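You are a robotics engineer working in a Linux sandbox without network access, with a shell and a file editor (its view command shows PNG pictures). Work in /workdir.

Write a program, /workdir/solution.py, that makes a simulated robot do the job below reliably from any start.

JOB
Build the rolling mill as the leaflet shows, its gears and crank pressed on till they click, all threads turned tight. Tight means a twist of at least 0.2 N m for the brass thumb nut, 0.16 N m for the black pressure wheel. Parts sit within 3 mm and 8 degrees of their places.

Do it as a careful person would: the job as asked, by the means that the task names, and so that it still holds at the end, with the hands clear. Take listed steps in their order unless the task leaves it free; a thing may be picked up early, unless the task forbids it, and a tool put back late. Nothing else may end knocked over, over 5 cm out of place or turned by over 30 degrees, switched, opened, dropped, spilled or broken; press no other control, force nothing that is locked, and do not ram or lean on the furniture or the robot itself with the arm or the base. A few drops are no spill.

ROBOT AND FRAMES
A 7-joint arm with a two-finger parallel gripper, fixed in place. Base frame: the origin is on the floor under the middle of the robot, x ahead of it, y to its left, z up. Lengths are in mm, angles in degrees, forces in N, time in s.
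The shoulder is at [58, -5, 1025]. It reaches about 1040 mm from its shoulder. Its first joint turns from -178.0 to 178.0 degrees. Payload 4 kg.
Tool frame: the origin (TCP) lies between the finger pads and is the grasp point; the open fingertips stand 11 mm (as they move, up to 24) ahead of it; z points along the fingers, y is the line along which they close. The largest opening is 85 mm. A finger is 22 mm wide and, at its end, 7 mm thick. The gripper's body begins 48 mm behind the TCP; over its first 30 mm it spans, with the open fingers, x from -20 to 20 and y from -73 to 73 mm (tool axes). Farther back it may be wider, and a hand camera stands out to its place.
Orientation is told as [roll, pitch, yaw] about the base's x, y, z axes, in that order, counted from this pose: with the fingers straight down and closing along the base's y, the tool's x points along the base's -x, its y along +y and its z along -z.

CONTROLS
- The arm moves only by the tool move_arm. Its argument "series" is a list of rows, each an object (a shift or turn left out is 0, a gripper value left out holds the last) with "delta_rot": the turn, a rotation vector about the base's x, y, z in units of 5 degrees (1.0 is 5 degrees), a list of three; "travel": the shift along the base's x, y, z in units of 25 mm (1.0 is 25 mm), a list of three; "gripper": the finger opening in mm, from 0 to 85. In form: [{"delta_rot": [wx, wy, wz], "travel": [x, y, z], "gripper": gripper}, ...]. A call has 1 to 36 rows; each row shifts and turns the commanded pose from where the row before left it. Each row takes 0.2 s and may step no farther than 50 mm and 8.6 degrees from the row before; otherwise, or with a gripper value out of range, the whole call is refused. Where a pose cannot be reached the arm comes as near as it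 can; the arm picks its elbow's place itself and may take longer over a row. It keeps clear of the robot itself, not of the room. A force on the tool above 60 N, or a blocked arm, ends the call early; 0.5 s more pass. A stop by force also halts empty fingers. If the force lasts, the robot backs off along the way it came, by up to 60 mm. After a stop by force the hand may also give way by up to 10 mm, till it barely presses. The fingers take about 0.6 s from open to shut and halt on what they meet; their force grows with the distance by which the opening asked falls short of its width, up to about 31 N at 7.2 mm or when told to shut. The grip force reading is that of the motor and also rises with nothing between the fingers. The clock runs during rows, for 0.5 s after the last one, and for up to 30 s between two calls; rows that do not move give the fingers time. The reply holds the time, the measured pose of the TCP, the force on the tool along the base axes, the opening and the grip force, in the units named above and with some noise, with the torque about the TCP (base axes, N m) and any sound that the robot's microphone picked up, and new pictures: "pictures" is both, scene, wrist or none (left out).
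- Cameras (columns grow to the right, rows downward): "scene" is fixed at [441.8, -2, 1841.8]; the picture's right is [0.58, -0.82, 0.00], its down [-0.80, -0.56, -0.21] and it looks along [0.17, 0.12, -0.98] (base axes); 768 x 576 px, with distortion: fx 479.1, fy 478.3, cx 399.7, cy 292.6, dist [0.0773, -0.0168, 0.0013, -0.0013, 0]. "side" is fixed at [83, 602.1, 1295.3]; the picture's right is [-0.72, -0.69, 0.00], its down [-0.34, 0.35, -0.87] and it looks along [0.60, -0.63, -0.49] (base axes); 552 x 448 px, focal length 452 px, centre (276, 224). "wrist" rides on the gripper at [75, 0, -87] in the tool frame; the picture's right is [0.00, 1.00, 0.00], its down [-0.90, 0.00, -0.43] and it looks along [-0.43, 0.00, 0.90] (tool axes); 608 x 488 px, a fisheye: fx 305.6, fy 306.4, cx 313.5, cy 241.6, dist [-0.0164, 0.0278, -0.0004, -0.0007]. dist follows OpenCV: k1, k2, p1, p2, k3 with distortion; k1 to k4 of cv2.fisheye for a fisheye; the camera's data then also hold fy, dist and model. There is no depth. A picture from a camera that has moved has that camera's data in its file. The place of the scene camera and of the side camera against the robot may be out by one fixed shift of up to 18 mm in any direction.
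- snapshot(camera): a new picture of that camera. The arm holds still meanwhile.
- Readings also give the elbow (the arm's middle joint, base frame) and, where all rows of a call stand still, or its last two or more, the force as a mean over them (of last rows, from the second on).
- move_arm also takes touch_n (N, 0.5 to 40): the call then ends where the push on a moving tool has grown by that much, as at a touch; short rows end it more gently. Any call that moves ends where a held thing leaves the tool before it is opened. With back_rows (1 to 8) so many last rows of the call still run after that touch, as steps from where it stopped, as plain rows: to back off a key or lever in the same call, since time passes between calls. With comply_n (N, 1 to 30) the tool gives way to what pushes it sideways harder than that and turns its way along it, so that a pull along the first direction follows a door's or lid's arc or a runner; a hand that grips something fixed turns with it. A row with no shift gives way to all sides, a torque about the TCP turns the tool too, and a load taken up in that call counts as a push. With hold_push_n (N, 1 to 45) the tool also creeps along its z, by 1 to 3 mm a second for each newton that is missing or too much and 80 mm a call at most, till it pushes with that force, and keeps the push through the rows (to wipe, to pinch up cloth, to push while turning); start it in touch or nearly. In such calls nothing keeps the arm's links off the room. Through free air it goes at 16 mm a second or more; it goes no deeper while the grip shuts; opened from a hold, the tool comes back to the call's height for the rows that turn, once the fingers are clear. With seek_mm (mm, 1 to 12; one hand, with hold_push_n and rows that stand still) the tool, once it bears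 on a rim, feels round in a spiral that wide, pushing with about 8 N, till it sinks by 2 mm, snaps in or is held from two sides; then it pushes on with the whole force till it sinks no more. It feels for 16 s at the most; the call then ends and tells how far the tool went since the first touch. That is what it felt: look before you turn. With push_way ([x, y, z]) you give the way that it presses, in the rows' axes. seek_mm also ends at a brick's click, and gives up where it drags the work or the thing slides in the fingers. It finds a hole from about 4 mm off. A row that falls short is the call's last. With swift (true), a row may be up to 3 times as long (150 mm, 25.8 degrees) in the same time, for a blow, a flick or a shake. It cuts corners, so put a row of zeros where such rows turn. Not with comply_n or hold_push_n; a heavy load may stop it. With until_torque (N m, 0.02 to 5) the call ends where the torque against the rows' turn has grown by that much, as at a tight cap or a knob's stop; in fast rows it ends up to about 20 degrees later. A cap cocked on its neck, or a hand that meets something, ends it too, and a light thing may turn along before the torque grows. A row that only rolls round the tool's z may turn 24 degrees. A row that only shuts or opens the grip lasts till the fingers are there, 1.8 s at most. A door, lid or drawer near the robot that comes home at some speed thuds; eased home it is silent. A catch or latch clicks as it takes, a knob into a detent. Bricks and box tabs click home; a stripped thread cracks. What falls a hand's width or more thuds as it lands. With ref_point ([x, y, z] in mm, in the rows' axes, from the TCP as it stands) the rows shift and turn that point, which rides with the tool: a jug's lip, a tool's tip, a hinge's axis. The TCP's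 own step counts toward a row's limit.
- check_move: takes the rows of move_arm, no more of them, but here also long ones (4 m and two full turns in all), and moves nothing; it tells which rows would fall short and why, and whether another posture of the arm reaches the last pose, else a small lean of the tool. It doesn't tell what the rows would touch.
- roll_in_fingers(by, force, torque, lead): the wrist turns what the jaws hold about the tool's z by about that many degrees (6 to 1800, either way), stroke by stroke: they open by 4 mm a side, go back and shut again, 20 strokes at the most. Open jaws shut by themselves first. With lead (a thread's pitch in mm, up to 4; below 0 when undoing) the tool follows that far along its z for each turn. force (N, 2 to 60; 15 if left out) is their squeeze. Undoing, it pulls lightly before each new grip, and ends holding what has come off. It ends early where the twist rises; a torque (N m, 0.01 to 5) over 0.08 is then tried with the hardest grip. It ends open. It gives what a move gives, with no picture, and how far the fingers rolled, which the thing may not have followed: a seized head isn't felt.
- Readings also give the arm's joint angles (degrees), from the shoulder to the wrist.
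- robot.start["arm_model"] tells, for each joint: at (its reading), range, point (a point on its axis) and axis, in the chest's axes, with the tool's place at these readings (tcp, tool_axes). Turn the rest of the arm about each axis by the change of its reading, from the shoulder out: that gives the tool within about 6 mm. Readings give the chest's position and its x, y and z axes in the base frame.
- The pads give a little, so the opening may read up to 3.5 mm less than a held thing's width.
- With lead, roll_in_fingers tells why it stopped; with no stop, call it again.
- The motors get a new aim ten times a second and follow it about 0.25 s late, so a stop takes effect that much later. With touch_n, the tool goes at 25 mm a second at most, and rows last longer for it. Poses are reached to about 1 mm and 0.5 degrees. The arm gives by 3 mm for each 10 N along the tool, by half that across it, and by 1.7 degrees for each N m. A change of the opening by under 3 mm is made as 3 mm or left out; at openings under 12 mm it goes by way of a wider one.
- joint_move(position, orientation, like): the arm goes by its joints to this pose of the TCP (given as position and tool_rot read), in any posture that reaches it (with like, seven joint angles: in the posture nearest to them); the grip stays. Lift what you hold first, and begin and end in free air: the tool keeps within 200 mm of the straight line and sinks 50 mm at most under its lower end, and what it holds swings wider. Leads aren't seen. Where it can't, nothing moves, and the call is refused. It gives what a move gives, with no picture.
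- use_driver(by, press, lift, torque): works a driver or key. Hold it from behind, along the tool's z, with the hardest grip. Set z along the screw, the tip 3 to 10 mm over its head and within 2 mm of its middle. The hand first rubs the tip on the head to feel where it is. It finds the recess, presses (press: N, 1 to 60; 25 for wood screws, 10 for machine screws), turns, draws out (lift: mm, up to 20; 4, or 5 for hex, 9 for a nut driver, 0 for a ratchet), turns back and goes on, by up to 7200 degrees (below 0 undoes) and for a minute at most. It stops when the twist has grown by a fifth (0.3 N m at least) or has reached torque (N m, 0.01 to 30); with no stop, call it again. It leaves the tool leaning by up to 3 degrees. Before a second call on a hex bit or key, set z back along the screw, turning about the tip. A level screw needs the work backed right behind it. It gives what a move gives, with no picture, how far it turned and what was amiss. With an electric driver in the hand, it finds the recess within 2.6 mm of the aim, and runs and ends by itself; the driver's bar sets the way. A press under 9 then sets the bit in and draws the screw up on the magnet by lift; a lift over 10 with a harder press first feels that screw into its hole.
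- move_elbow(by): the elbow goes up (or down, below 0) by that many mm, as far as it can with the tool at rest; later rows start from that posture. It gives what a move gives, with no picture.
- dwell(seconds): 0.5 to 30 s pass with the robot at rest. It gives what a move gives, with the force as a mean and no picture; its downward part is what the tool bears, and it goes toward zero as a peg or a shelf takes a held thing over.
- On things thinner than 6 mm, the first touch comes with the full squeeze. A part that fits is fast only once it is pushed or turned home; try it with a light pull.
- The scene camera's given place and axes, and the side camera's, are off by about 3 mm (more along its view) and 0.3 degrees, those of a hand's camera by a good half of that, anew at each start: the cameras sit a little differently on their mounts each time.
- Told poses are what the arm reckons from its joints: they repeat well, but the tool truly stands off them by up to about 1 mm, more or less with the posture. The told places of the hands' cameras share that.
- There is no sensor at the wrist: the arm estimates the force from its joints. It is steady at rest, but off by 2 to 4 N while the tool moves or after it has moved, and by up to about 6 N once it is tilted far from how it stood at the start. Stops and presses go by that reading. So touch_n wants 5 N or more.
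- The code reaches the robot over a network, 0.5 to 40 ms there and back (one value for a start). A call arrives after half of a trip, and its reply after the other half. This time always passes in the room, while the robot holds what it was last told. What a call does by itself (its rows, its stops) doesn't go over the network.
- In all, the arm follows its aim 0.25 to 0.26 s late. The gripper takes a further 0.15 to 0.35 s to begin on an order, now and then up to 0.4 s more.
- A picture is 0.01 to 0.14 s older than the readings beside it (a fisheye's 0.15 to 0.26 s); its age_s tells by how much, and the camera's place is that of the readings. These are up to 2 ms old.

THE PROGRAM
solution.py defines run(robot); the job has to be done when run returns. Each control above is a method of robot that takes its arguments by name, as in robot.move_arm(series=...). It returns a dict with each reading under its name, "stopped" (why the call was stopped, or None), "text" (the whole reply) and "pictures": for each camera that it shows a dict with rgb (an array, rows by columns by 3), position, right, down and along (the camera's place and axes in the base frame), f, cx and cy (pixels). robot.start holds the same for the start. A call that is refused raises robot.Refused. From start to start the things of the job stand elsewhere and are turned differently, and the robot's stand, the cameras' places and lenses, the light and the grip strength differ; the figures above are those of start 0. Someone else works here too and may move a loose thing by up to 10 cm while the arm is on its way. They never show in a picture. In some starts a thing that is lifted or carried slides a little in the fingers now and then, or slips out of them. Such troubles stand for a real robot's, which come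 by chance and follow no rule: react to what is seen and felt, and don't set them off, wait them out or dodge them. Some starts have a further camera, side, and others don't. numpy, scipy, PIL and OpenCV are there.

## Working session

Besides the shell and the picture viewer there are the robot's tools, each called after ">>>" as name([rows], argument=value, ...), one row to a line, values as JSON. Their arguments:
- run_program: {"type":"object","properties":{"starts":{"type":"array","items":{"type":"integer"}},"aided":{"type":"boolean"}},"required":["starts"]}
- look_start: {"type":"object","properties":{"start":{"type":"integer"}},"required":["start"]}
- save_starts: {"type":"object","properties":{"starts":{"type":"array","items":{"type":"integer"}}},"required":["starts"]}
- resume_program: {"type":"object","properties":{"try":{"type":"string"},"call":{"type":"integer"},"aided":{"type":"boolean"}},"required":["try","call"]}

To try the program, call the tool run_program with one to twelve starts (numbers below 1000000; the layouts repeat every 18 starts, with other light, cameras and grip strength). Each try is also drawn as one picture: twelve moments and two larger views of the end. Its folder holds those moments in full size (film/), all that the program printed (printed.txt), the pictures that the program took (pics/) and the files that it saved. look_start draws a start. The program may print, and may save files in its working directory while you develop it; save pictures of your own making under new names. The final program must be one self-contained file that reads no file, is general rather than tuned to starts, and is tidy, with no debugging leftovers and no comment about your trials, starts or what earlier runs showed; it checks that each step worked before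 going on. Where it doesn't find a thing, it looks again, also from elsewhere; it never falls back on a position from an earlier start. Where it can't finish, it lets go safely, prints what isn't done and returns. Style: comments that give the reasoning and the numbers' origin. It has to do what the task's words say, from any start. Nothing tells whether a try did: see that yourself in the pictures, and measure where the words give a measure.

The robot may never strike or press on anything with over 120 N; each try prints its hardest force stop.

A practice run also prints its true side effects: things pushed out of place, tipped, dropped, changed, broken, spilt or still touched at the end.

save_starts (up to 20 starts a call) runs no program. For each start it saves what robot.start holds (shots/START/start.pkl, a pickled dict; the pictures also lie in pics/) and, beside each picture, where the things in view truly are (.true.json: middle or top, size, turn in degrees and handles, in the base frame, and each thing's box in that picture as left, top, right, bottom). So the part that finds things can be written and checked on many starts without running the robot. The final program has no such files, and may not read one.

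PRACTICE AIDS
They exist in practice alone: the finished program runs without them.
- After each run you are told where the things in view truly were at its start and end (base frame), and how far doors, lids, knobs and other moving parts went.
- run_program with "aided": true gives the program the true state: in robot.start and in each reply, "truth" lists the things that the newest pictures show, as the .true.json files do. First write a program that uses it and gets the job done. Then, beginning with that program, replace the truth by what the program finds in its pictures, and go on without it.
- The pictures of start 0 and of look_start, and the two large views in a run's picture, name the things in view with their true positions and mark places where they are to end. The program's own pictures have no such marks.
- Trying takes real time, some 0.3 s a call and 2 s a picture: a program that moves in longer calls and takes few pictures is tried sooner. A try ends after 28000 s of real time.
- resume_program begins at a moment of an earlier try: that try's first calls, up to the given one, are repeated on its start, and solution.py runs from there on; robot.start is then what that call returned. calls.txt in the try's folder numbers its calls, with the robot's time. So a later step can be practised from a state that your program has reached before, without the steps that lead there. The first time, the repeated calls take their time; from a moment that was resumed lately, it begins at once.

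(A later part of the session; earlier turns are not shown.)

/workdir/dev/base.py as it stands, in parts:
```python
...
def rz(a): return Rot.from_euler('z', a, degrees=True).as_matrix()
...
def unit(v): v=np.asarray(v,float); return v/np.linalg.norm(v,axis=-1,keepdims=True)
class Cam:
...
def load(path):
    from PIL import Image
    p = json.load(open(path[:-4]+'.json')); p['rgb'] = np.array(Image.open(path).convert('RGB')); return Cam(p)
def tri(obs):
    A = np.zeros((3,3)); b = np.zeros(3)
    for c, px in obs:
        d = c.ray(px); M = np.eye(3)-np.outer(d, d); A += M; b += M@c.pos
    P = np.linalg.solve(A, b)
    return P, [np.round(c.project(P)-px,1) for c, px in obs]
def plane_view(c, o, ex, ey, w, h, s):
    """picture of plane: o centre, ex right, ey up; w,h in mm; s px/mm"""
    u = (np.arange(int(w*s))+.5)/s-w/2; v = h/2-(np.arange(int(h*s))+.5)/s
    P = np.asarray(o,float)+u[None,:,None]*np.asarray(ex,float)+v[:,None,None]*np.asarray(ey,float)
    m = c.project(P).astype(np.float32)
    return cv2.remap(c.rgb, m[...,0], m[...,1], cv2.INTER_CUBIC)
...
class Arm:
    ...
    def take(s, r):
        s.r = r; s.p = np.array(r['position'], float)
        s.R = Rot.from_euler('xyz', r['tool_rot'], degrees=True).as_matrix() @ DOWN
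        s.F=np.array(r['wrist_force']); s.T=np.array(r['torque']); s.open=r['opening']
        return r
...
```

```bash
cd /workdir; ls runs/005*; grep -i -E "stop|short" runs/005*/printed.txt
```

```text
calls.txt
film
film.png
pics
printed.txt
solution.py
views.pkl
 t10.8 p[664.7  79.3 949.4] err [ 0.14  6.86 -0.6 ] [ 0.03 -0.14 22.3 ] F[0.1 1.1 0.9] T[-0.32  0.06  0.01] o85.2 g0.0 out of reach, approached as far as the arm can: row 10 (row 10: joint 7 at its end (1 is at the shoulder); short by 2.0 mm and 7.0 degrees) | joints allow a turn about the tool's z of: [0.0, -350.0]
F-45 t11.7 p[663.3  78.3 949.2] err [-1.26  5.86 28.96] [ 0.17 -0.11 21.7 ] F[0.2 0.9 0.9] T[-0.16  0.03  0.04] o85.2 g0.1 out of reach, approached as far as the arm can: row 1 (row 1: joint 6, 7 at its end (1 is at the shoulder); short by 9.0 mm and 7.0 degrees) | joints allow a turn about the tool's z of: [0.0, -350.0]
 t13.2 p[663.8  78.4 949.8] err [24.36  5.96 -0.2 ] [ -0.07  -0.25 111.7 ] F[-0.1  0.3  0.4] T[-0.03  0.08 -0.05] o85.2 g0.2 out of reach, approached as far as the arm can: row 1 (row 1: joint 6, 7 at its end (1 is at the shoulder); short by 2.0 mm and 8.0 degrees) | joints allow a turn about the tool's z of: [0.0, -350.0]
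F-135 t13.9 p[663.8  78.5 949.8] err [24.36  6.06 29.56] [ -0.07  -0.25 111.7 ] F[-0.2  0.5  0.5] T[-0.05  0.07 -0.05] o85.2 g0.0 out of reach, approached as far as the arm can: row 1 (row 1: joint 6, 7 at its end (1 is at the shoulder); short by 3.0 mm and 8.0 degrees) | joints allow a turn about the tool's z of: [0.0, -350.0]
 t33.4 p[675.7  50.3 948.7] err [-10.45  -0.55  -1.3 ] [ -0.19   0.07 -12.9 ] F[-2.2  1.5 -1.2] T[ 0.04 -0.18 -0.11] o85.2 g0.0 out of reach, approached as far as the arm can: row 11 (row 11: joint 6 at its end (1 is at the shoulder); short by 4.0 mm and 6.0 degrees) | joints allow a turn about the tool's z of: [120.0, -230.0]
Fo2 t34.4 p[677.4  50.7 945.8] err [-8.75 -0.15 29.28] [ -0.21  -0.06 -11.55] F[-1.5  2.4 -0.4] T[-0.25 -0.05 -0.06] o85.2 g0.1 out of reach, approached as far as the arm can: row 1 (row 1: joint 6 at its end (1 is at the shoulder); short by 13.0 mm and 5.0 degrees) | joints allow a turn about the tool's z of: [120.0, -230.0]
 t40.5 p[622.9 114.5 950. ] err [ 5.05 -4.65  0.  ] [-0.52 -0.1  13.5 ] F[0.5 1.7 0.9] T[-0.32  0.26 -0.21] o85.2 g0.1 out of reach, approached as far as the arm can: row 21 (row 21: joint 7 at its end (1 is at the shoulder); short by 3.0 mm and 6.0 degrees) | joints allow a turn about the tool's z of: [0.0, -360.0]
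Fo3 t41.5 p[621.9 114.3 947.6] err [ 4.05 -4.85 31.08] [-0.27  0.08 12.65] F[0.7 1.1 1. ] T[-0.01  0.29 -0.21] o85.2 g0.0 out of reach, approached as far as the arm can: row 1 (row 1: joint 7 at its end (1 is at the shoulder); short by 15.0 mm and 6.0 degrees) | joints allow a turn about the tool's z of: [0.0, -350.0]
 t43.0 p[621.7 115.1 950.1] err [  34.86 -171.22    0.1 ] [-17.89 -24.24   7.66] F[ 1.   0.6 -0.5] T[ 0.12  0.02 -0.2 ] o85.2 g0.0 out of reach, approached as far as the arm can: row 1 (row 1: joint 7 at its end (1 is at the shoulder); short by 43.0 mm and 8.0 degrees) | joints allow a turn about the tool's z of: [0.0, -350.0]
rol-40 t43.7 p[621.3 116.8 948.5] err [  34.46 -169.52  126.09] [-17.35 -24.01   8.11] F[0.4 0.1 0.2] T[ 0.15 -0.04 -0.16] o85.2 g0.0 out of reach, approached as far as the arm can: row 1 (row 1: joint 7 at its end (1 is at the shoulder); short by 42.0 mm and 6.0 degrees) | joints allow a turn about the tool's z of: [0.0, -350.0]
rol-40o t44.5 p[620.7 117.2 947.6] err [  77.76 -205.96  104.39] [3.04 4.35 8.14] F[ 0.9 -0.2  0.3] T[ 0.17  0.19 -0.09] o85.2 g0.1 out of reach, approached as far as the arm can: row 1 (row 1: joint 7 at its end (1 is at the shoulder); short by 39.0 mm and 2.0 degrees) | joints allow a turn about the tool's z of: [0.0, -350.0]
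 t102.8 p[760.  -66.9 949.1] err [-23.85 -10.75  -0.9 ] [ 4.93 -1.99  6.47] F[-0.9  1.2  0.2] T[-0.13 -0.02 -0.01] o85.2 g0.1 out of reach, approached as far as the arm can: row 7 (row 7: joint 4 at its end (1 is at the shoulder); short by 5.0 mm and 1.0 degrees) | joints allow a turn about the tool's z of: [230.0, -120.0]
gears135o t115.2 p[746.  -66.2 829.3] err [-30.67  30.47 -13.91] [-18.35 -18.42  -0.23] F[-0.7  1.5  0.3] T[-0.26  0.05 -0.05] o85.2 g0.1 out of reach, approached as far as the arm can: row 2 (row 2: joint 4 at its end (1 is at the shoulder); short by 9.0 mm and 5.0 degrees) | joints allow a turn about the tool's z of: [310.0, -30.0]
 t116.5 p[744.6 -65.8 848.4] err [  -1.4    0.4 -101.6] [-0.07 -0.35  0.07] F[-0.6  1.7 -1.6] T[-0.18 -0.07 -0.03] o85.2 g0.2 out of reach, approached as far as the arm can: row 1 (row 1: joint 4 at its end (1 is at the shoulder); short by 20.0 mm and 0.0 degrees) | joints allow a turn about the tool's z of: [310.0, -30.0]
 t117.2 p[745.6 -66.6 849.5] err [-314.13  102.4  -100.5 ] [  9.9   -4.62 133.57] F[-1.   1.7 -1.5] T[-0.25 -0.07 -0.17] o85.2 g0.0 out of reach, approached as far as the arm can: row 1 (row 1: joint 4 at its end (1 is at the shoulder); short by 19.0 mm and 7.0 degrees) | joints allow a turn about the tool's z of: [310.0, -30.0]
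T0 t118.1 p[747.6 -67.5 848.4] err [-312.13  101.5    25.99] [  9.55  -4.91 131.97] F[-1.1  1.8 -0.7] T[-0.11 -0.03 -0.06] o85.2 g0.1 out of reach, approached as far as the arm can: row 1 (row 1: joint 4 at its end (1 is at the shoulder); short by 17.0 mm and 6.0 degrees) | joints allow a turn about the tool's z of: [310.0, -40.0]
T0o t119.1 p[753.9 -70.4 847.9] err [-248.52   98.6     4.69] [-30.51  12.52 125.08] F[-0.5  1.4  0.1] T[-0.21  0.08 -0.13] o85.2 g0.0 out of reach, approached as far as the arm can: row 1 (row 1: joint 4 at its end (1 is at the shoulder); short by 10.0 mm and 4.0 degrees) | joints allow a turn about the tool's z of: [300.0, -40.0]
 t120.4 p[751.5 -69.3 870.3] err [ -2.4   1.1 -79.7] [-0.03 -0.28  0.07] F[-0.7  0.8 -2.5] T[0.05 0.01 0.01] o85.2 g0.0 out of reach, approached as far as the arm can: row 1 (row 1: joint 4 at its end (1 is at the shoulder); short by 12.0 mm and 0.0 degrees) | joints allow a turn about the tool's z of: [300.0, -40.0]
 t121.2 p[752.3 -70.9 870.7] err [-297.55  121.95  -79.3 ] [  5.83 -11.27 171.51] F[-0.6  1.4 -1.3] T[-0.17  0.17  0.05] o85.2 g0.1 out of reach, approached as far as the arm can: row 1 (row 1: joint 4 at its end (1 is at the shoulder); short by 13.0 mm and 6.0 degrees) | joints allow a turn about the tool's z of: [300.0, -40.0]
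T-45 t122.1 p[754.1 -71.9 869.4] err [-295.75  120.95   46.99] [  5.48 -11.14 169.53] F[-1.4  1.3 -0.5] T[-0.27 -0.01 -0.06] o85.2 g0.1 out of reach, approached as far as the arm can: row 1 (row 1: joint 4 at its end (1 is at the shoulder); short by 12.0 mm and 6.0 degrees) | joints allow a turn about the tool's z of: [300.0, -40.0]
T-45o t126.1 p[ 944.  -133.   849.4] err [-65.33  19.33   6.19] [-7.04  6.91 41.3 ] F[-0.8  1.8  0.2] T[-0.33  0.   -0.12] o85.2 g0.1 out of reach, approached as far as the arm can: row 17 (row 17: joint 4 at its end (1 is at the shoulder); short by 8.0 mm and 4.0 degrees) | joints allow a turn about the tool's z of: [170.0, -170.0]
 t127.8 p[ 942.1 -132.7  883.5] err [ -1.9   0.3 -66.5] [-0.07 -0.3   0.15] F[-0.1  1.1  0.1] T[-0.18 -0.04 -0.05] o85.2 g0.1 out of reach, approached as far as the arm can: row 2 (row 2: joint 4 at its end (1 is at the shoulder); short by 34.0 mm and 0.0 degrees) | joints allow a turn about the tool's z of: [170.0, -170.0]
 t128.5 p[ 938.5 -132.6  884.3] err [ 79.8   13.86 -65.7 ] [ -3.99 -32.29 -19.56] F[0.8 1.2 0.7] T[-0.23  0.12 -0.22] o85.2 g0.1 out of reach, approached as far as the arm can: row 1 (row 1: joint 4 at its end (1 is at the shoulder); short by 18.0 mm and 7.0 degrees) | joints allow a turn about the tool's z of: [170.0, -170.0]
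nut20 t129.6 p[ 934.5 -133.1  881.6] err [75.8  13.36 59.19] [ -3.91 -31.6  -19.  ] F[-1.1  1.1  0.2] T[-0.17 -0.17 -0.01] o85.2 g0.0 out of reach, approached as far as the arm can: row 1 (row 1: joint 4 at its end (1 is at the shoulder); short by 16.0 mm and 6.0 degrees) | joints allow a turn about the tool's z of: [180.0, -170.0]
 t137.4 p[771.  103.6 949.1] err [  3.73 -55.13  -0.9 ] [  6.71  -2.09 -18.48] F[-0.3  1.3 -1.1] T[-0.21  0.14 -0.03] o85.2 g0.1 out of reach, approached as far as the arm can: row 13 (row 13: joint 4 at its end (1 is at the shoulder); short by 11.0 mm and 4.0 degrees) | joints allow a turn about the tool's z of: [280.0, -70.0]
plate135 t140.7 p[767.4 128.  924.8] err [  0.13 -30.73  30.1 ] [  3.83  -1.63 -10.46] F[-0.4  0.2 -0.8] T[-0.06  0.06  0.04] o85.2 g0.0 out of reach, approached as far as the arm can: row 2 (row 2: joint 4 at its end (1 is at the shoulder); short by 17.0 mm and 5.0 degrees) | joints allow a turn about the tool's z of: [280.0, -60.0]
 t142.1 p[765.7 128.  934.1] err [ -1.7   0.  -15.9] [ 0.03 -0.22  0.09] F[-1.1  0.  -1.4] T[-0.09 -0.16 -0.04] o85.2 g0.1 out of reach, approached as far as the arm can: row 1 (row 1: joint 4 at its end (1 is at the shoulder); short by 16.0 mm and 0.0 degrees) | joints allow a turn about the tool's z of: [280.0, -60.0]
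 t143.0 p[765.7 127.9 934. ] err [-74.31  41.91 -16.  ] [-23.11 -24.19 -11.25] F[-1.   0.1 -1.5] T[-0.1  -0.15 -0.04] o85.2 g0.1 out of reach, approached as far as the arm can: row 1 (row 1: joint 4 at its end (1 is at the shoulder); short by 17.0 mm and 7.0 degrees) | joints allow a turn about the tool's z of: [280.0, -60.0]
plate135o t143.9 p[765.8 126.4 932.9] err [-74.21  40.41  35.56] [-22.67 -23.93 -11.31] F[-0.9  0.8  0.2] T[-0.21  0.06 -0.06] o85.2 g0.0 out of reach, approached as far as the arm can: row 1 (row 1: joint 4 at its end (1 is at the shoulder); short by 18.0 mm and 7.0 degrees) | joints allow a turn about the tool's z of: [280.0, -60.0]
 t145.2 p[764.4 126.7 943.3] err [ -1.4   0.3 -56.7] [ 0.2  -0.47  0.48] F[-0.5  1.3 -1.5] T[-0.31 -0.06 -0.05] o85.2 g0.0 out of reach, approached as far as the arm can: row 1 (row 1: joint 4 at its end (1 is at the shoulder); short by 23.0 mm and 0.0 degrees) | joints allow a turn about the tool's z of: [280.0, -60.0]
```

```bash
cd /workdir/dev; cat > vw.py <<'E'
from base import *
from PIL import Image, ImageDraw
def look(c,tgt,size,n=700,gain=None,up=(0,0,1)):
    """virtual pinhole view centred on tgt, size mm wide; returns image, Cam"""
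    d=np.asarray(tgt,float)-c.pos; L=np.linalg.norm(d); d/=L
    r=np.cross(d,up)
    if np.linalg.norm(r)<0.2: r=c.R[0]-d*(c.R[0]@d)
    r=unit(r); dn=np.cross(d,r)
    im=plane_view(c,tgt,r,-dn,size,size,n/size+1e-9)
    g=gain or 235/np.percentile(im,99.5)
    im=(255*np.clip(im*g/255,0,1)**0.75).astype(np.uint8)
    v=Cam(dict(rgb=im,position=c.pos,right=r,down=dn,along=d,f=L*n/size,cx=(n-1)/2,cy=(n-1)/2))
    return v
def sheet(ims,cols,name,labels=None):
    h=max(i.shape[0] for i in ims);w=max(i.shape[1] for i in ims)
    W=Image.new('RGB',(w*cols,h*((len(ims)+cols-1)//cols)));D=ImageDraw.Draw(W)
    for k,i in enumerate(ims):
        W.paste(Image.fromarray(i),(w*(k%cols),h*(k//cols)))
        if labels: D.text((w*(k%cols)+3,h*(k//cols)+3),str(labels[k]),fill=(255,255,0),font_size=16)
    W.save(f'/workdir/pics/{name}.png')
def views(run):
    import glob
    return {k:Cam(v) for k,v in pickle.load(open(glob.glob(f'/workdir/runs/{run:03d}_*/views.pkl')[0],'rb')).items()}
E
cat > t.py <<'E'
from vw import *
V=views(5)
ks=['F45','Ftop','Fo1','F135','Fo2','Fo3']
sheet([look(V[k],[652,85,800],210,660).rgb for k in ks],3,'a',ks)
E
python3 t.py
```

```text
(no output)
```

View /workdir/pics/a.png

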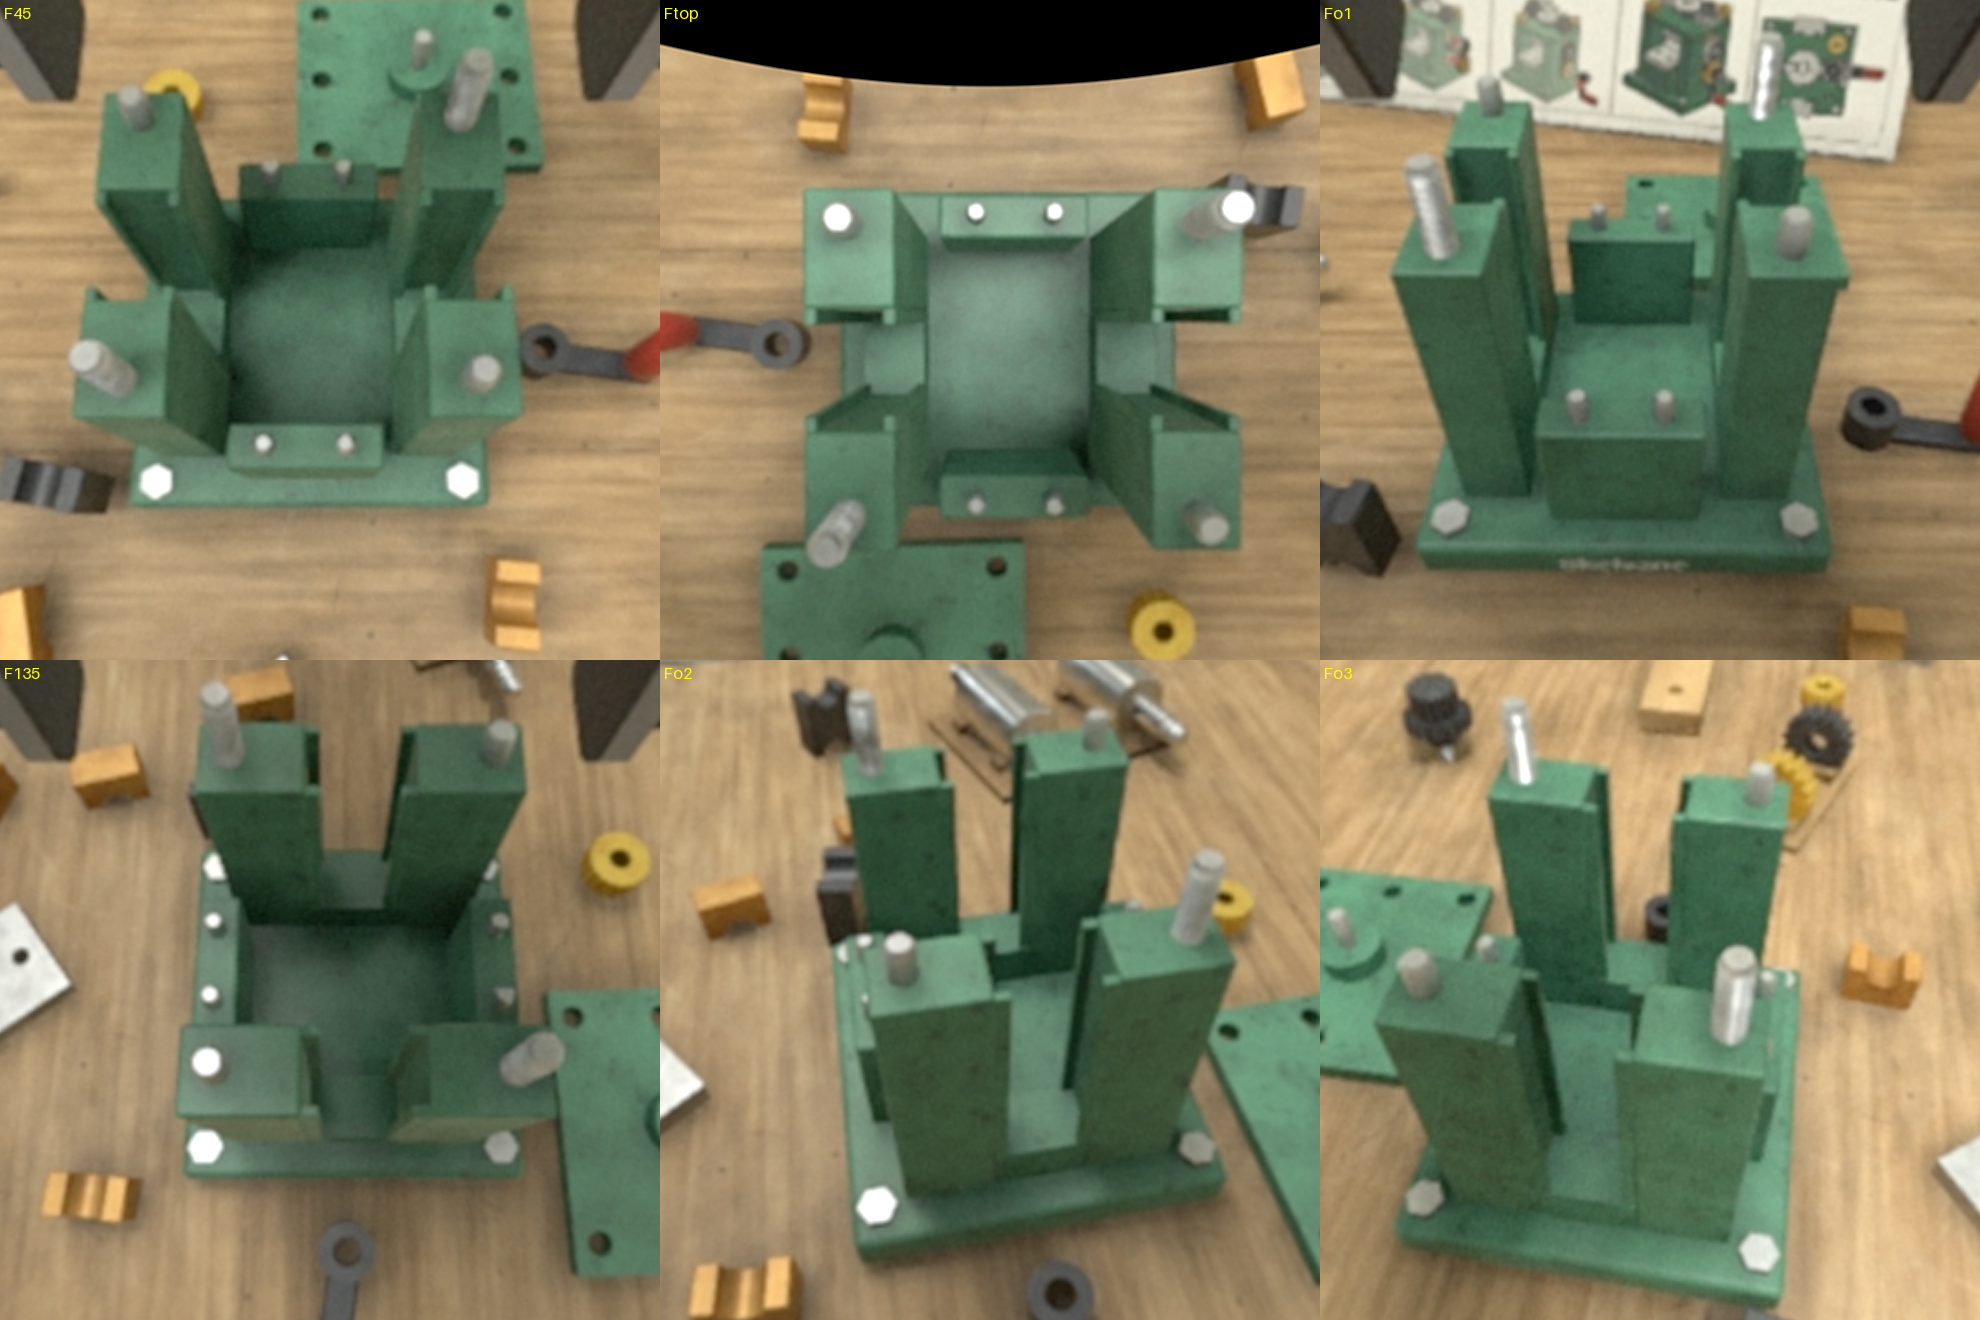

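```bash
cd /workdir/dev; cat > t.py <<'E'
from vw import *
V=views(5)
L=[('rol50',(561,308),200),('rol50o',(561,308),200),('sp0o',(450,226),70),('sp70o',(450,226),70),('low0o',(495,70),100),('low80o',(495,70),100),('wheel20o',(628,-107),80),('wheel90o',(628,-107),80),('gears45',(760,-80),110),('gears45o',(760,-80),110),('gears135',(760,-80),110),('wheel20o',(750,-40),170)]
sheet([look(V[k],t+(768,),s,500).rgb for k,t,s in L],4,'a',[l[0] for l in L])
E
python3 t.py
```

```text
(no output)
```

View /workdir/pics/a.png

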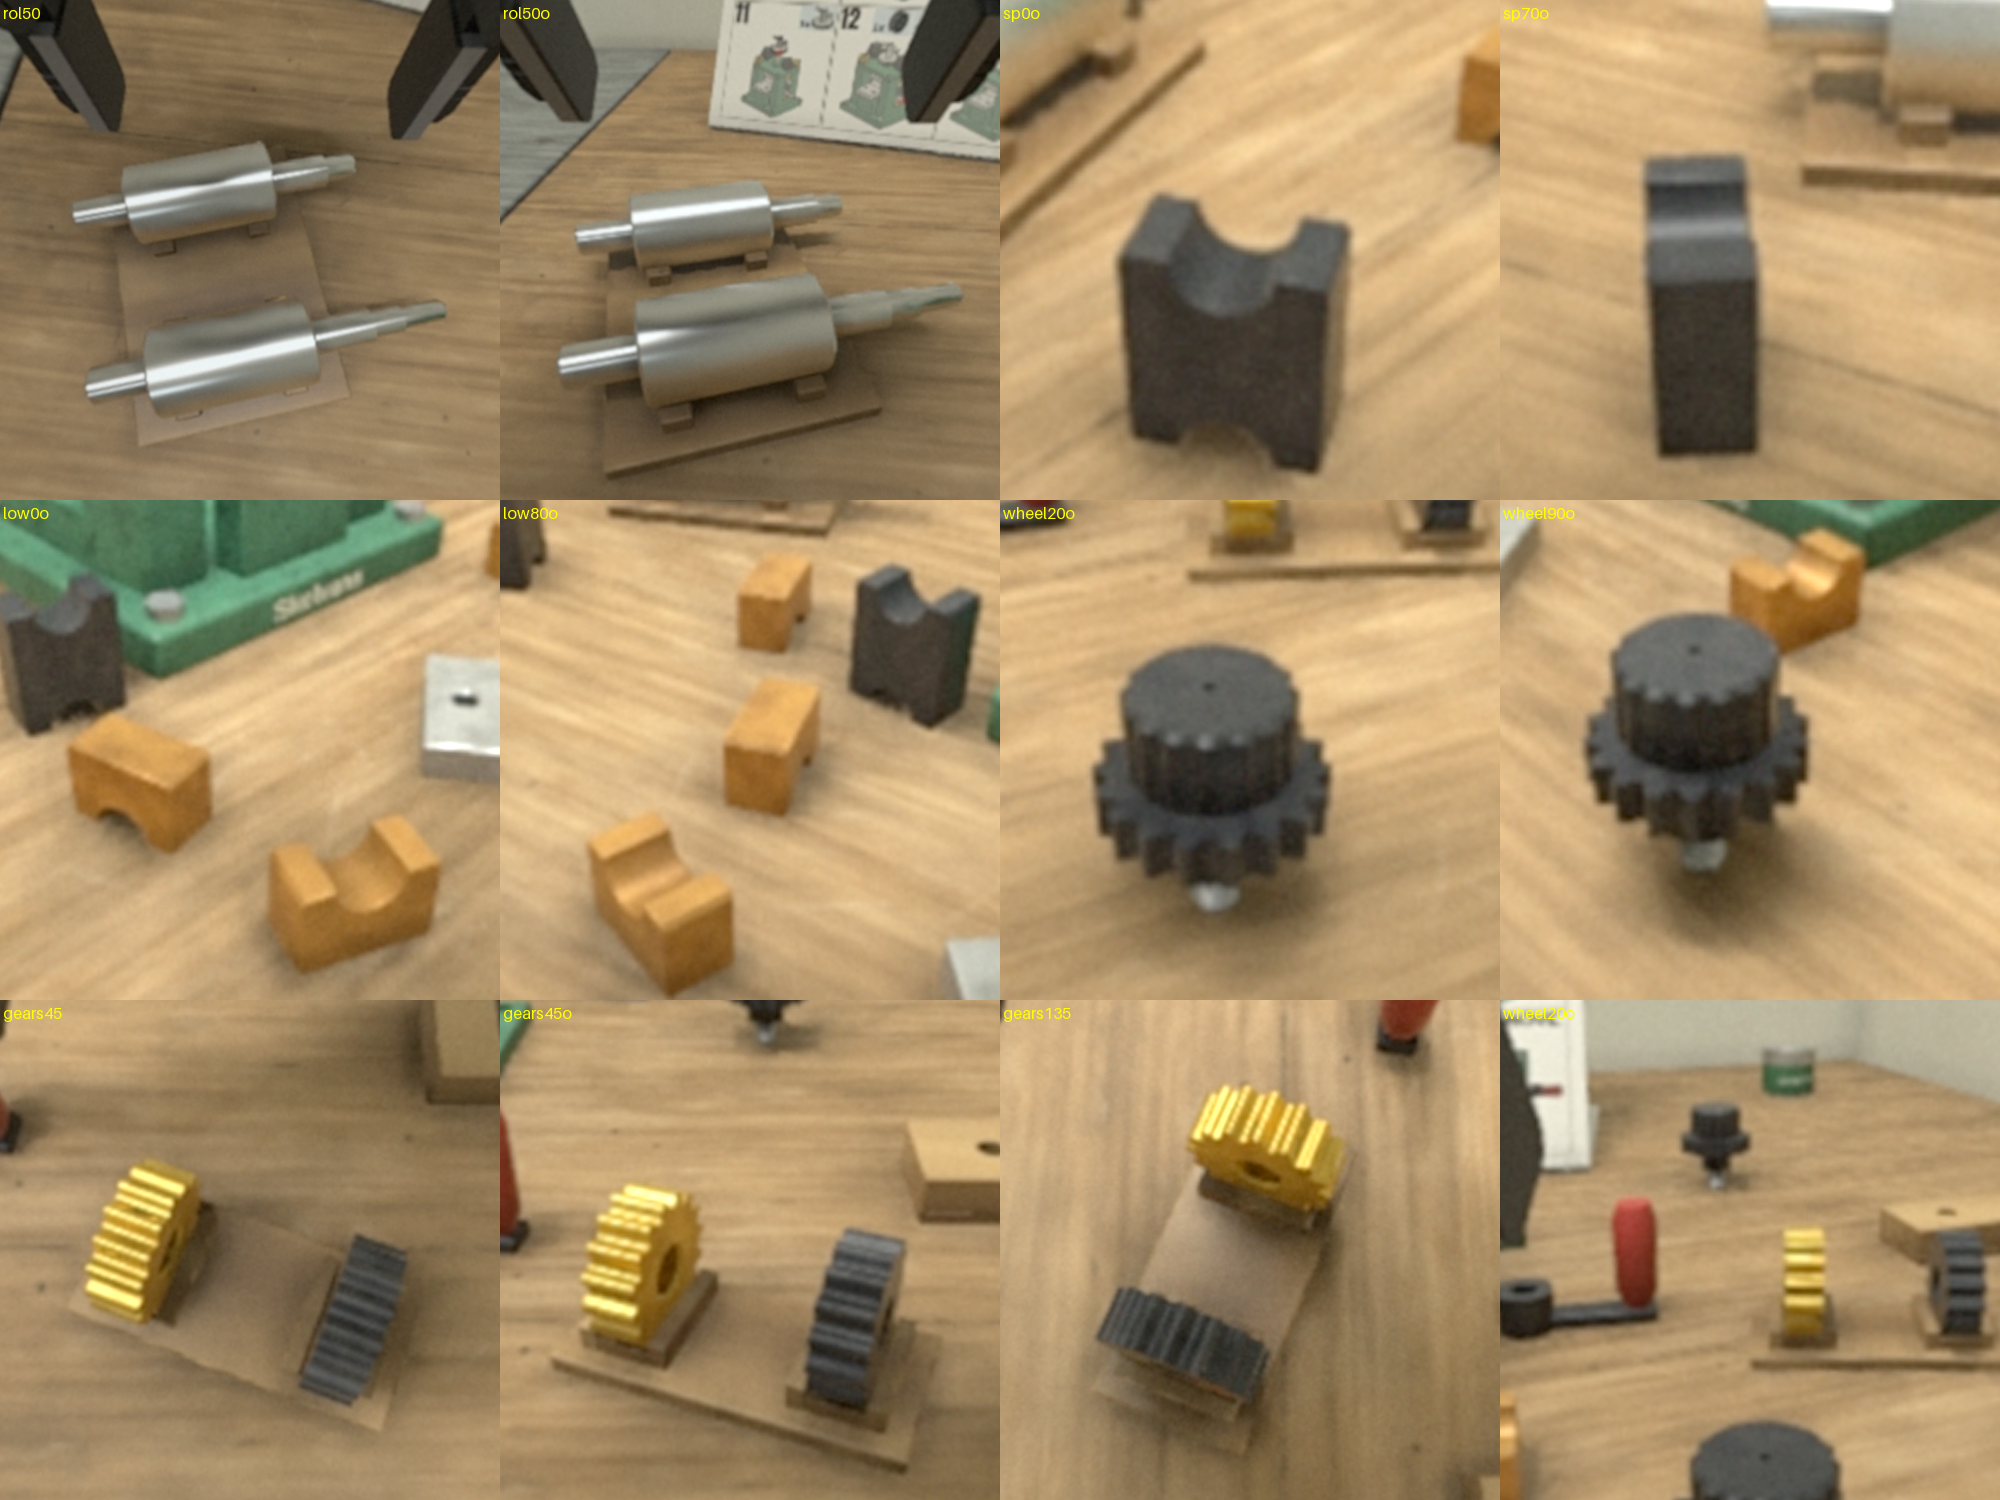

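```bash
cd /workdir/dev; cat > t.py <<'E'
from vw import *
V=views(5)
ks=['F45','Ftop','Fo1','F135','Fo2','Fo3']
C=[look(V[k],[652,85,800],210,660) for k in ks]
def T(*pts,C=C,n=660,cols=3):
    P,e=tri([(C[x//n+cols*(y//n)],np.array([x%n,y%n],float)) for x,y in pts]); return P,np.abs(e).max()
D=dict(dFR=T((486,371),(837,217),(1797,218),(206,1062),(901,943),(1762,768)),
dBL=T((131,97),(1213,528),(1489,81),(502,731),(1097,716),(1413,960)),
sFL=T((86,354),(1238,207),(1421,166),(215,694),(861,696),(1738,958)),
sBR=T((476,60),(825,549),(1770,38),(547,1050),(1210,860),(1515,704)),
pFL=T((263,442),(1055,212),(1576,395),(213,920)),
pFR=T((346,442),(976,212),(1665,395),(210,995)),
pBR=T((344,165),(976,505),(1664,206),(507,995)),
boltFL=T((156,481),(1449,516),(1759,1251)),
boltFR=T((463,481),(1799,519),(204,1147),(876,1205)),
boltBR=T((501,1147),(1196,1148)),
colFRfr=T((522,416),(805,189),(1847,277),(177,1114),(876,1012)),
colFRfl=T((429,416),(892,189),(1753,277),(182,1026),(866,947)),
colFLfl=T((74,416),(1243,189),(1393,275),(1764,1070)),
colFLfr=T((165,416),(1156,189),(1484,275),(196,792)),
baseFR=T((488,505),(1830,550),(185,1176),(858,1243)),
baseFL=T((131,504),(1419,548),(1784,1291)),
baseFRb=T((1826,571),(864,1263)),
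lipFR=T((513,287),(807,323),(319,1114),(1009,994)),
pedFL=T((228,470),(1536,434),(1087,197)),
sillR=T((323,1135),(1008,1155)),
sillR2=T((384,1135),(1080,1146)),
)
o=(D['dFR'][0]+D['dBL'][0])/2;ex=D['boltFR'][0]-D['boltFL'][0];a=np.degrees(np.arctan2(ex[1],ex[0]));print(o,a);o[2]=750
for k,(P,e) in D.items(): print(k,(P-o)@rz(a),e)
L=[('rol50',(561,308),200),('rol50o',(561,308),200),('sp0o',(450,226),70),('sp70o',(450,226),70),('low0o',(495,70),100),('low80o',(495,70),100),('wheel20o',(628,-107),80),('wheel90o',(628,-107),80),('gears45',(760,-80),110),('gears45o',(760,-80),110),('gears135',(760,-80),110),('wheel20o',(750,-40),170)]
C2=[look(V[k],t+(768,),s,500) for k,t,s in L]
def U(n,*p): print(n,*T(*p,C=C2,n=500,cols=4))
U('longL',(87,386),(559,361));U('longR',(445,310),(961,294));U('shortL',(74,212),(576,241));U('shortR',(354,163),(841,205))
U('sp a',(1120,257),(1648,280));U('sp b',(1328,290),(1757,278));U('sp',(1160,195),(1648,280));U('sp',(1328,290),(1648,280));U('sp',(1349,227),(1757,278));U('sp',(1120,257),(1647,160));U('spbot',(1317,472),(1660,456))
U('wheeltop',(1209,687),(1694,650));U('wheeltip',(1216,897),(1702,859))
U('low',(270,850),(645,885));U('low',(302,903),(645,885));U('low',(302,903),(671,925));U('low',(440,865),(734,890));U('low',(440,865),(671,925))
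print('crankhub',T((541,347),(778,344),(1873,406),(347,1250),(1061,1292)))
E
python3 t.py
```

```text
[652.49  96.48 861.87] -45.299240260718605
dFR [ 41.86 -34.66 112.12] 2.9
dBL [-41.86  34.66 111.62] 4.1
sFL [-41.41 -34.86 125.17] 2.4
sBR [ 41.28  34.83 124.93] 1.6
pFL [-11.55 -44.65  60.18] 1.8
pFR [ 12.49 -44.44  60.21] 2.1
pBR [12.13 44.73 60.31] 1.7
boltFL [-54.34 -52.99  10.16] 1.7
boltFR [ 55.23 -52.99  11.54] 1.2
boltBR [54.43 52.7   9.42] 1.3
colFRfr [ 52.33 -42.87 101.89] 6.1
colFRfl [ 31.42 -43.04 101.39] 3.4
colFLfl [-51.25 -43.3  101.51] 3.5
colFLfr [-30.6  -43.25 101.33] 3.3
baseFR [ 64.65 -60.42   6.47] 3.0
baseFL [-63.32 -61.3    5.49] 1.8
baseFRb [ 65.55 -60.2   -7.32] 0.3
lipFR [ 51.85 -11.29 101.28] 3.9
pedFL [-22.62 -51.3   50.98] 3.9
sillR [ 51.37 -10.6   21.5 ] 0.6
sillR2 [51.55 11.41 20.22] 3.0
longL [482.6  304.1  766.37] 0.9
longR [607.26 242.01 763.12] 0.1
shortL [512.92 370.43 760.  ] 0.5
shortR [624.12 312.73 761.7 ] 0.6
sp a [441.56 239.77 764.22] 51.7
sp b [446.15 216.36 767.6 ] 21.1
sp [440.33 232.56 772.98] 71.5
sp [432.76 216.08 774.73] 0.1
sp [446.28 212.51 774.37] 1.9
sp [440.2  242.94 774.42] 1.6
spbot [432.81 216.47 741.75] 1.5
wheeltop [ 619.46 -104.05  784.76] 0.6
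wheeltip [ 619.52 -104.19  741.44] 0.2
low [475.17  61.34 751.51] 32.1
low [471.98  58.38 747.45] 5.0
low [477.59  56.84 739.05] 14.0
low [481.7   35.66 758.01] 29.9
low [473.68  34.27 759.03] 3.8
crankhub (array([714.09,  31.31, 754.98]), np.float64(1.4))
```

>>> save_starts(starts=[18,36,54,27,45,34,52,1008,1009,1010,1011,1012])

```text
shots/18: start.pkl, 
shots/36: start.pkl, 
shots/54: start.pkl, 
shots/27: start.pkl, 
shots/45: start.pkl, 
shots/34: start.pkl, 
shots/52: start.pkl, 
shots/1008: start.pkl, 
shots/1009: start.pkl, 
shots/1010: start.pkl, 
shots/1011: start.pkl, 
shots/1012: start.pkl, 
```

```bash
cd /workdir/dev; cat > t.py <<'E'
from vw import *
def tile(i):
    d=pickle.load(open(f'../shots/{i}/start.pkl','rb'));c=Cam(d['pictures']['scene'])
    im=plane_view(c,[350,0,750],[0,-1,0],[1,0,0],2000,1600,0.22).copy()
    cv2.circle(im,(220,int((800+290)*.22)),int(730*.22),(255,0,0),1);cv2.circle(im,(220,int((800+290)*.22)),3,(255,0,0),1)
    print(i,list(d['pictures']),d['position'],end='; ')
    return im
S=[0,18,36,54,1008,9,27,45,1,1009,16,34,52,2,1010,3,4,5,6,7,8,10,11,12,13,14,15,17]
sheet([tile(i) for i in S],5,'a',S)
E
python3 t.py
```

```text
0 ['scene', 'wrist', 'side'] [428.8, -286.2, 1062.5]; 18 ['scene', 'wrist', 'side'] [407.3, -212.9, 1141.3]; 36 ['scene', 'wrist', 'side'] [266.4, 364.8, 1097.4]; 54 ['scene', 'wrist', 'side'] [424.8, 176.5, 1057.5]; 1008 ['scene', 'wrist', 'side'] [431.5, 253.2, 1074.2]; 9 ['scene', 'wrist', 'side'] [357.7, 289.5, 1038.9]; 27 ['scene', 'wrist', 'side'] [395.1, 237.3, 1145.2]; 45 ['scene', 'wrist', 'side'] [460.0, 8.6, 1047.3]; 1 ['scene', 'wrist', 'side'] [303.8, 307.2, 1059.5]; 1009 ['scene', 'wrist', 'side'] [135.1, 351.2, 1137.2]; 16 ['scene', 'wrist', 'side'] [434.5, 150.6, 1081.7]; 34 ['scene',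 'wrist', 'side'] [262.1, 270.9, 1130.4]; 52 ['scene', 'wrist', 'side'] [372.8, 50.9, 1145.0]; 2 ['scene', 'wrist', 'side'] [483.8, 3.9, 1051.1]; 1010 ['scene', 'wrist', 'side'] [96.8, 363.4, 1076.9]; 3 ['scene', 'wrist', 'side'] [458.6, -35.8, 1117.2]; 4 ['scene', 'wrist', 'side'] [458.7, 34.7, 1068.4]; 5 ['scene', 'wrist', 'side'] [443.9, -135.1, 1048.5]; 6 ['scene', 'wrist', 'side'] [198.5, 319.1, 1132.6]; 7 ['scene', 'wrist', 'side'] [12.0, -375.3, 1085.8]; 8 ['scene', 'wrist', 'side'] [206.4, 313.7, 1125.2]; 10 ['scene', 'wrist', 'side'] [420.7, 206.0, 1127.1]; 11 ['scene', 'wrist', 'side'] [459.8, 290.2, 1073.1]; 12 ['scene', 'wrist', 'side'] [451.4, -87.6, 1131.0]; 13 ['scene', 'wrist', 'side'] [238.0, 387.9, 1070.8]; 14 ['scene', 'wrist', 'side'] [453.1, -5.0, 1082.2]; 15 ['scene', 'wrist', 'side'] [496.8, 72.4, 1056.7]; 17 ['scene', 'wrist', 'side'] [275.6, 256.3, 1118.2]; 
```

View /workdir/pics/a.png

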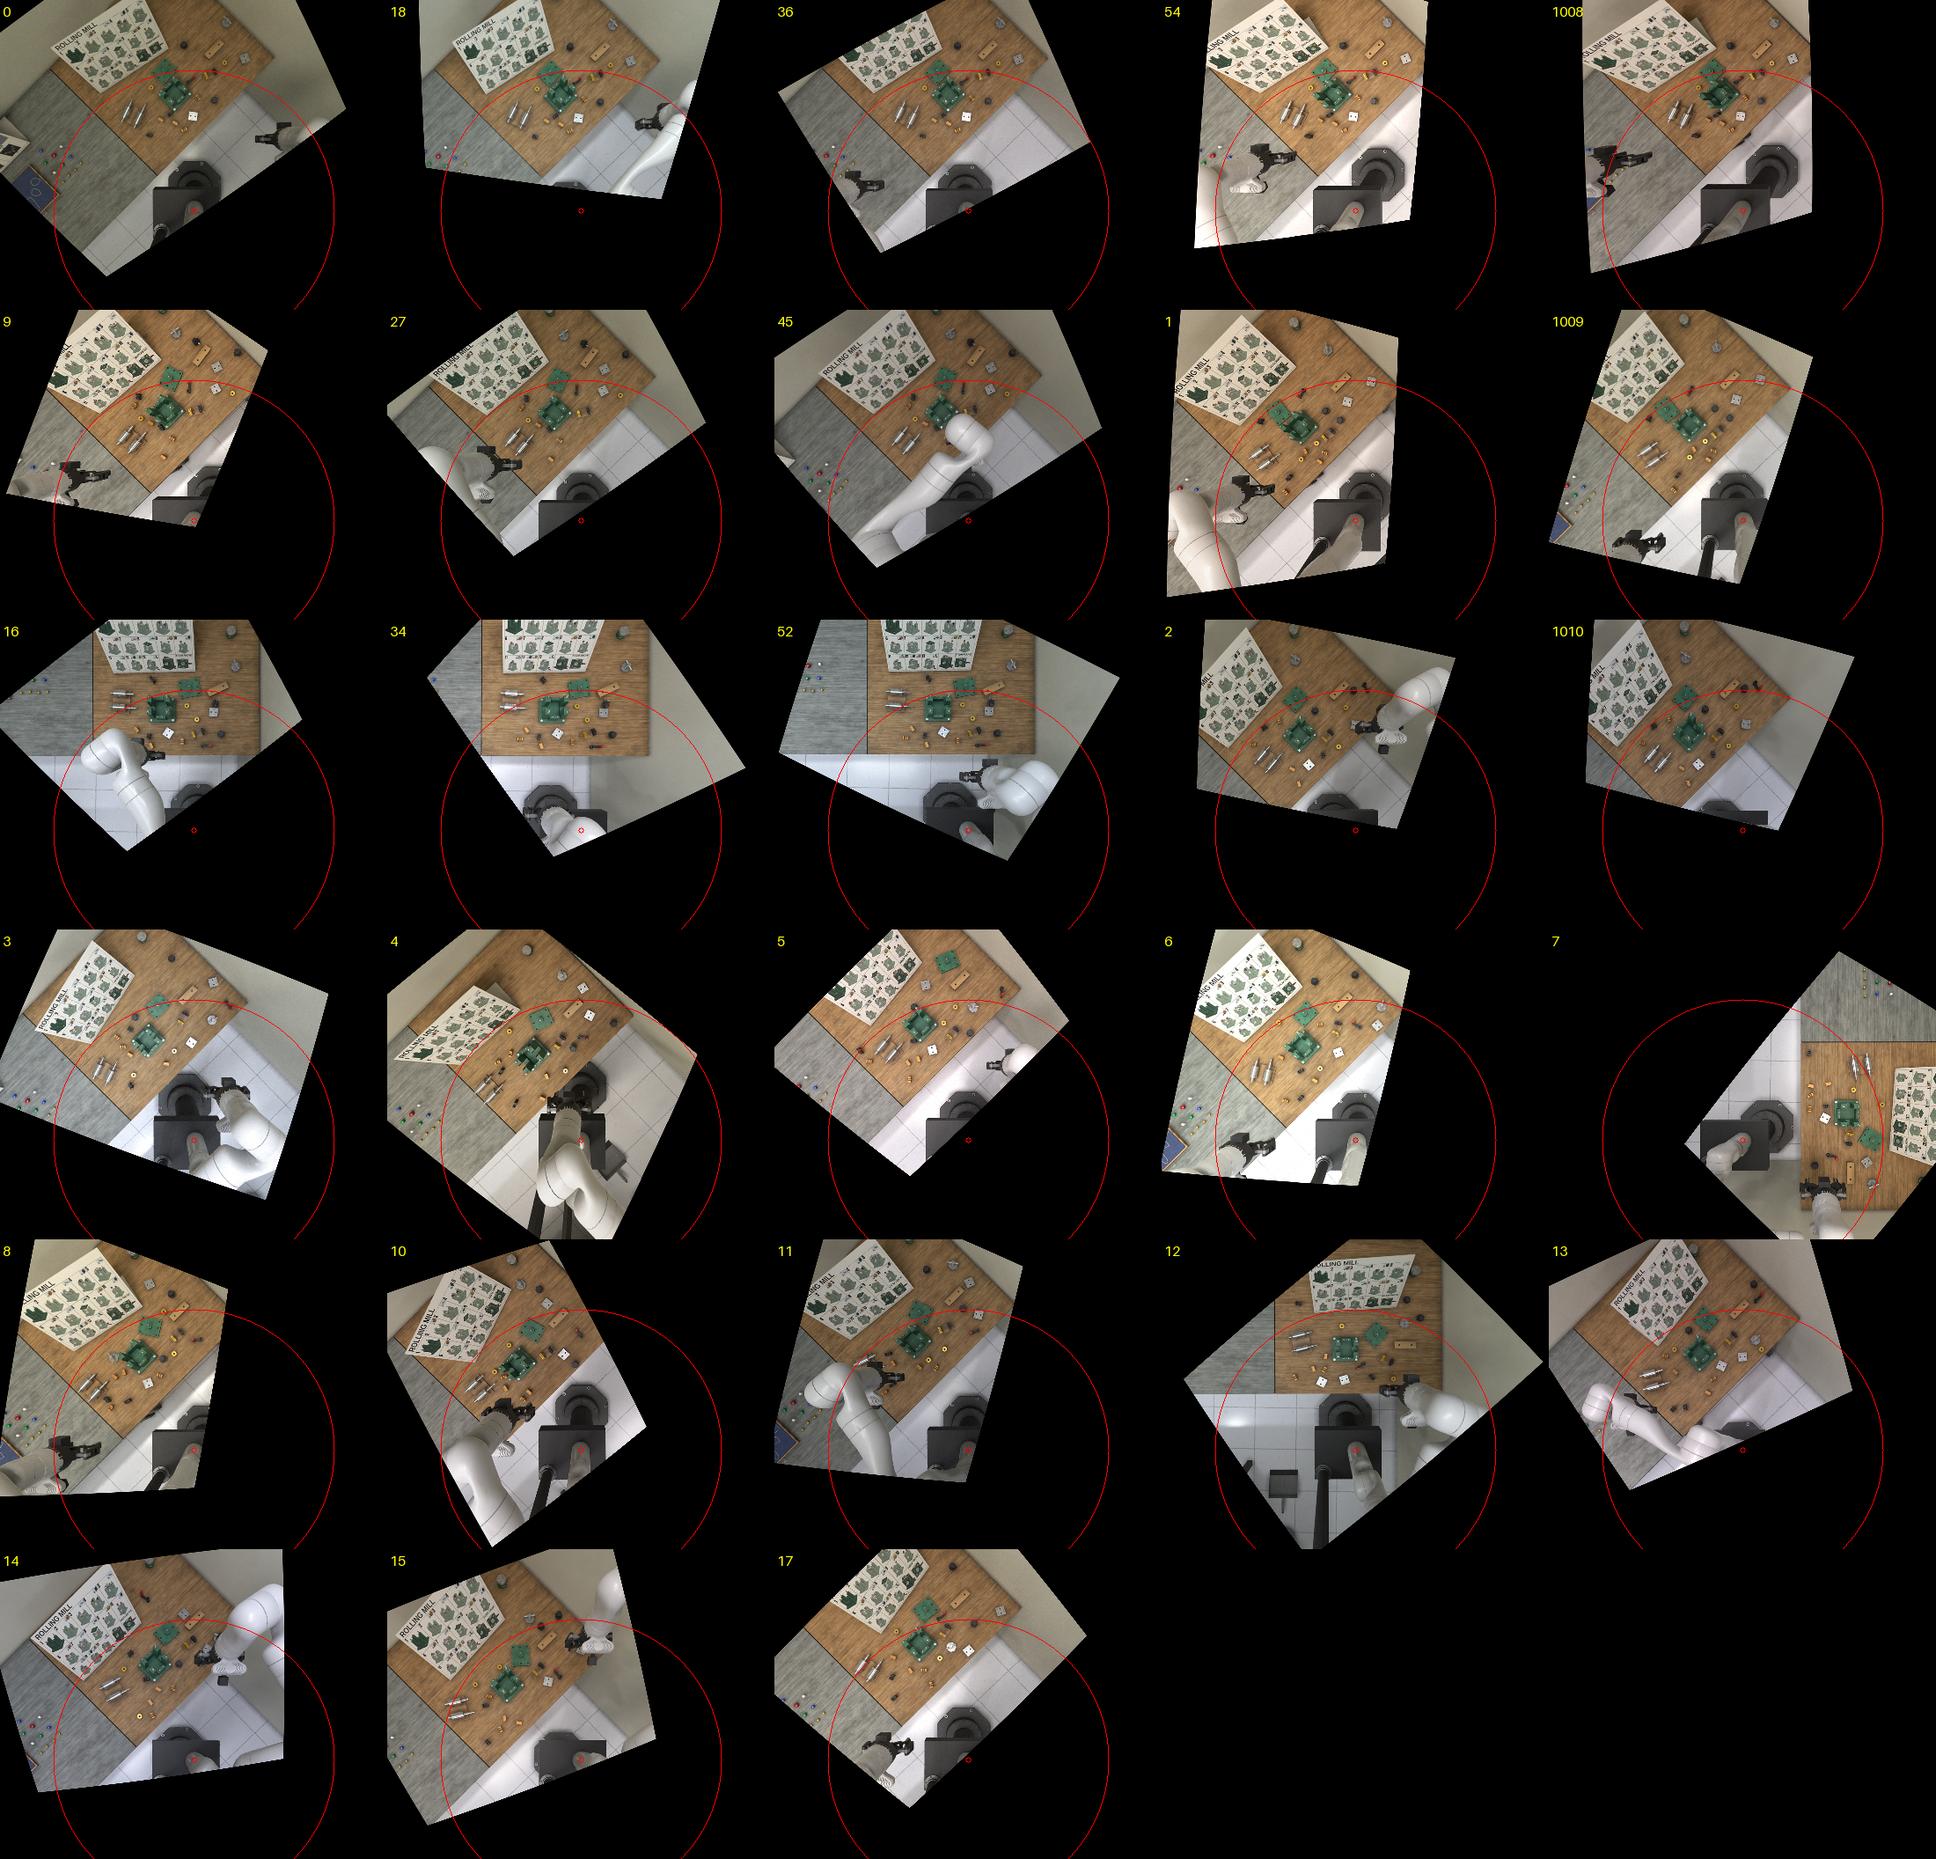

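```bash
cd /workdir/dev && cat > e3.py <<'E'
def run(robot):
    import os
    t0=time.time()
    a=Arm(robot); out={}
    def raw(d=(0,0,0),w=(0,0,0),n=1,still=0,**k):
        p=a.p.copy();R=a.R.copy()
        a.take(robot.move_arm(series=[dict(travel=list(np.array(d)/25/n),delta_rot=list(np.array(w)/5/n),**k)]*n+[{}]*still))
        print(d,w,n,still,k,'->',a.p-p-d,Rot.from_matrix(a.R@R.T).as_rotvec(degrees=True)-w,a.p,a.open,a.r['gripper_force'],round(time.time()-t0,1),a.r['t'])
    raw();raw((60,0,0),n=2);raw();raw();raw((-60,0,0),n=2);raw();raw((60,0,0),n=2,still=3);raw()
    for i in range(4): raw((0.3,0,0))
    for i in range(4): raw((0,-0.2,0.1))
    for i in range(3): raw((0,1,0),(0,0,.2))
    raw((0,0,-60),n=6);raw();raw((0,0,0),(0,0,60),n=3);raw();raw((0,0,0),(0,0,-60),n=3);raw()
    for g in (85,60,40,25,14,0):
        raw(gripper=g);out[f'g{g}']=robot.snapshot(camera='wrist')['pictures']['wrist'];out[f'g{g}']['tool']=(a.p,a.R,a.open)
    pickle.dump(out,open('views.pkl','wb'))
    print(os.getcwd(),t0,time.time())
E
cat base.py e3.py > ../solution.py
```

```text
(no output)
```

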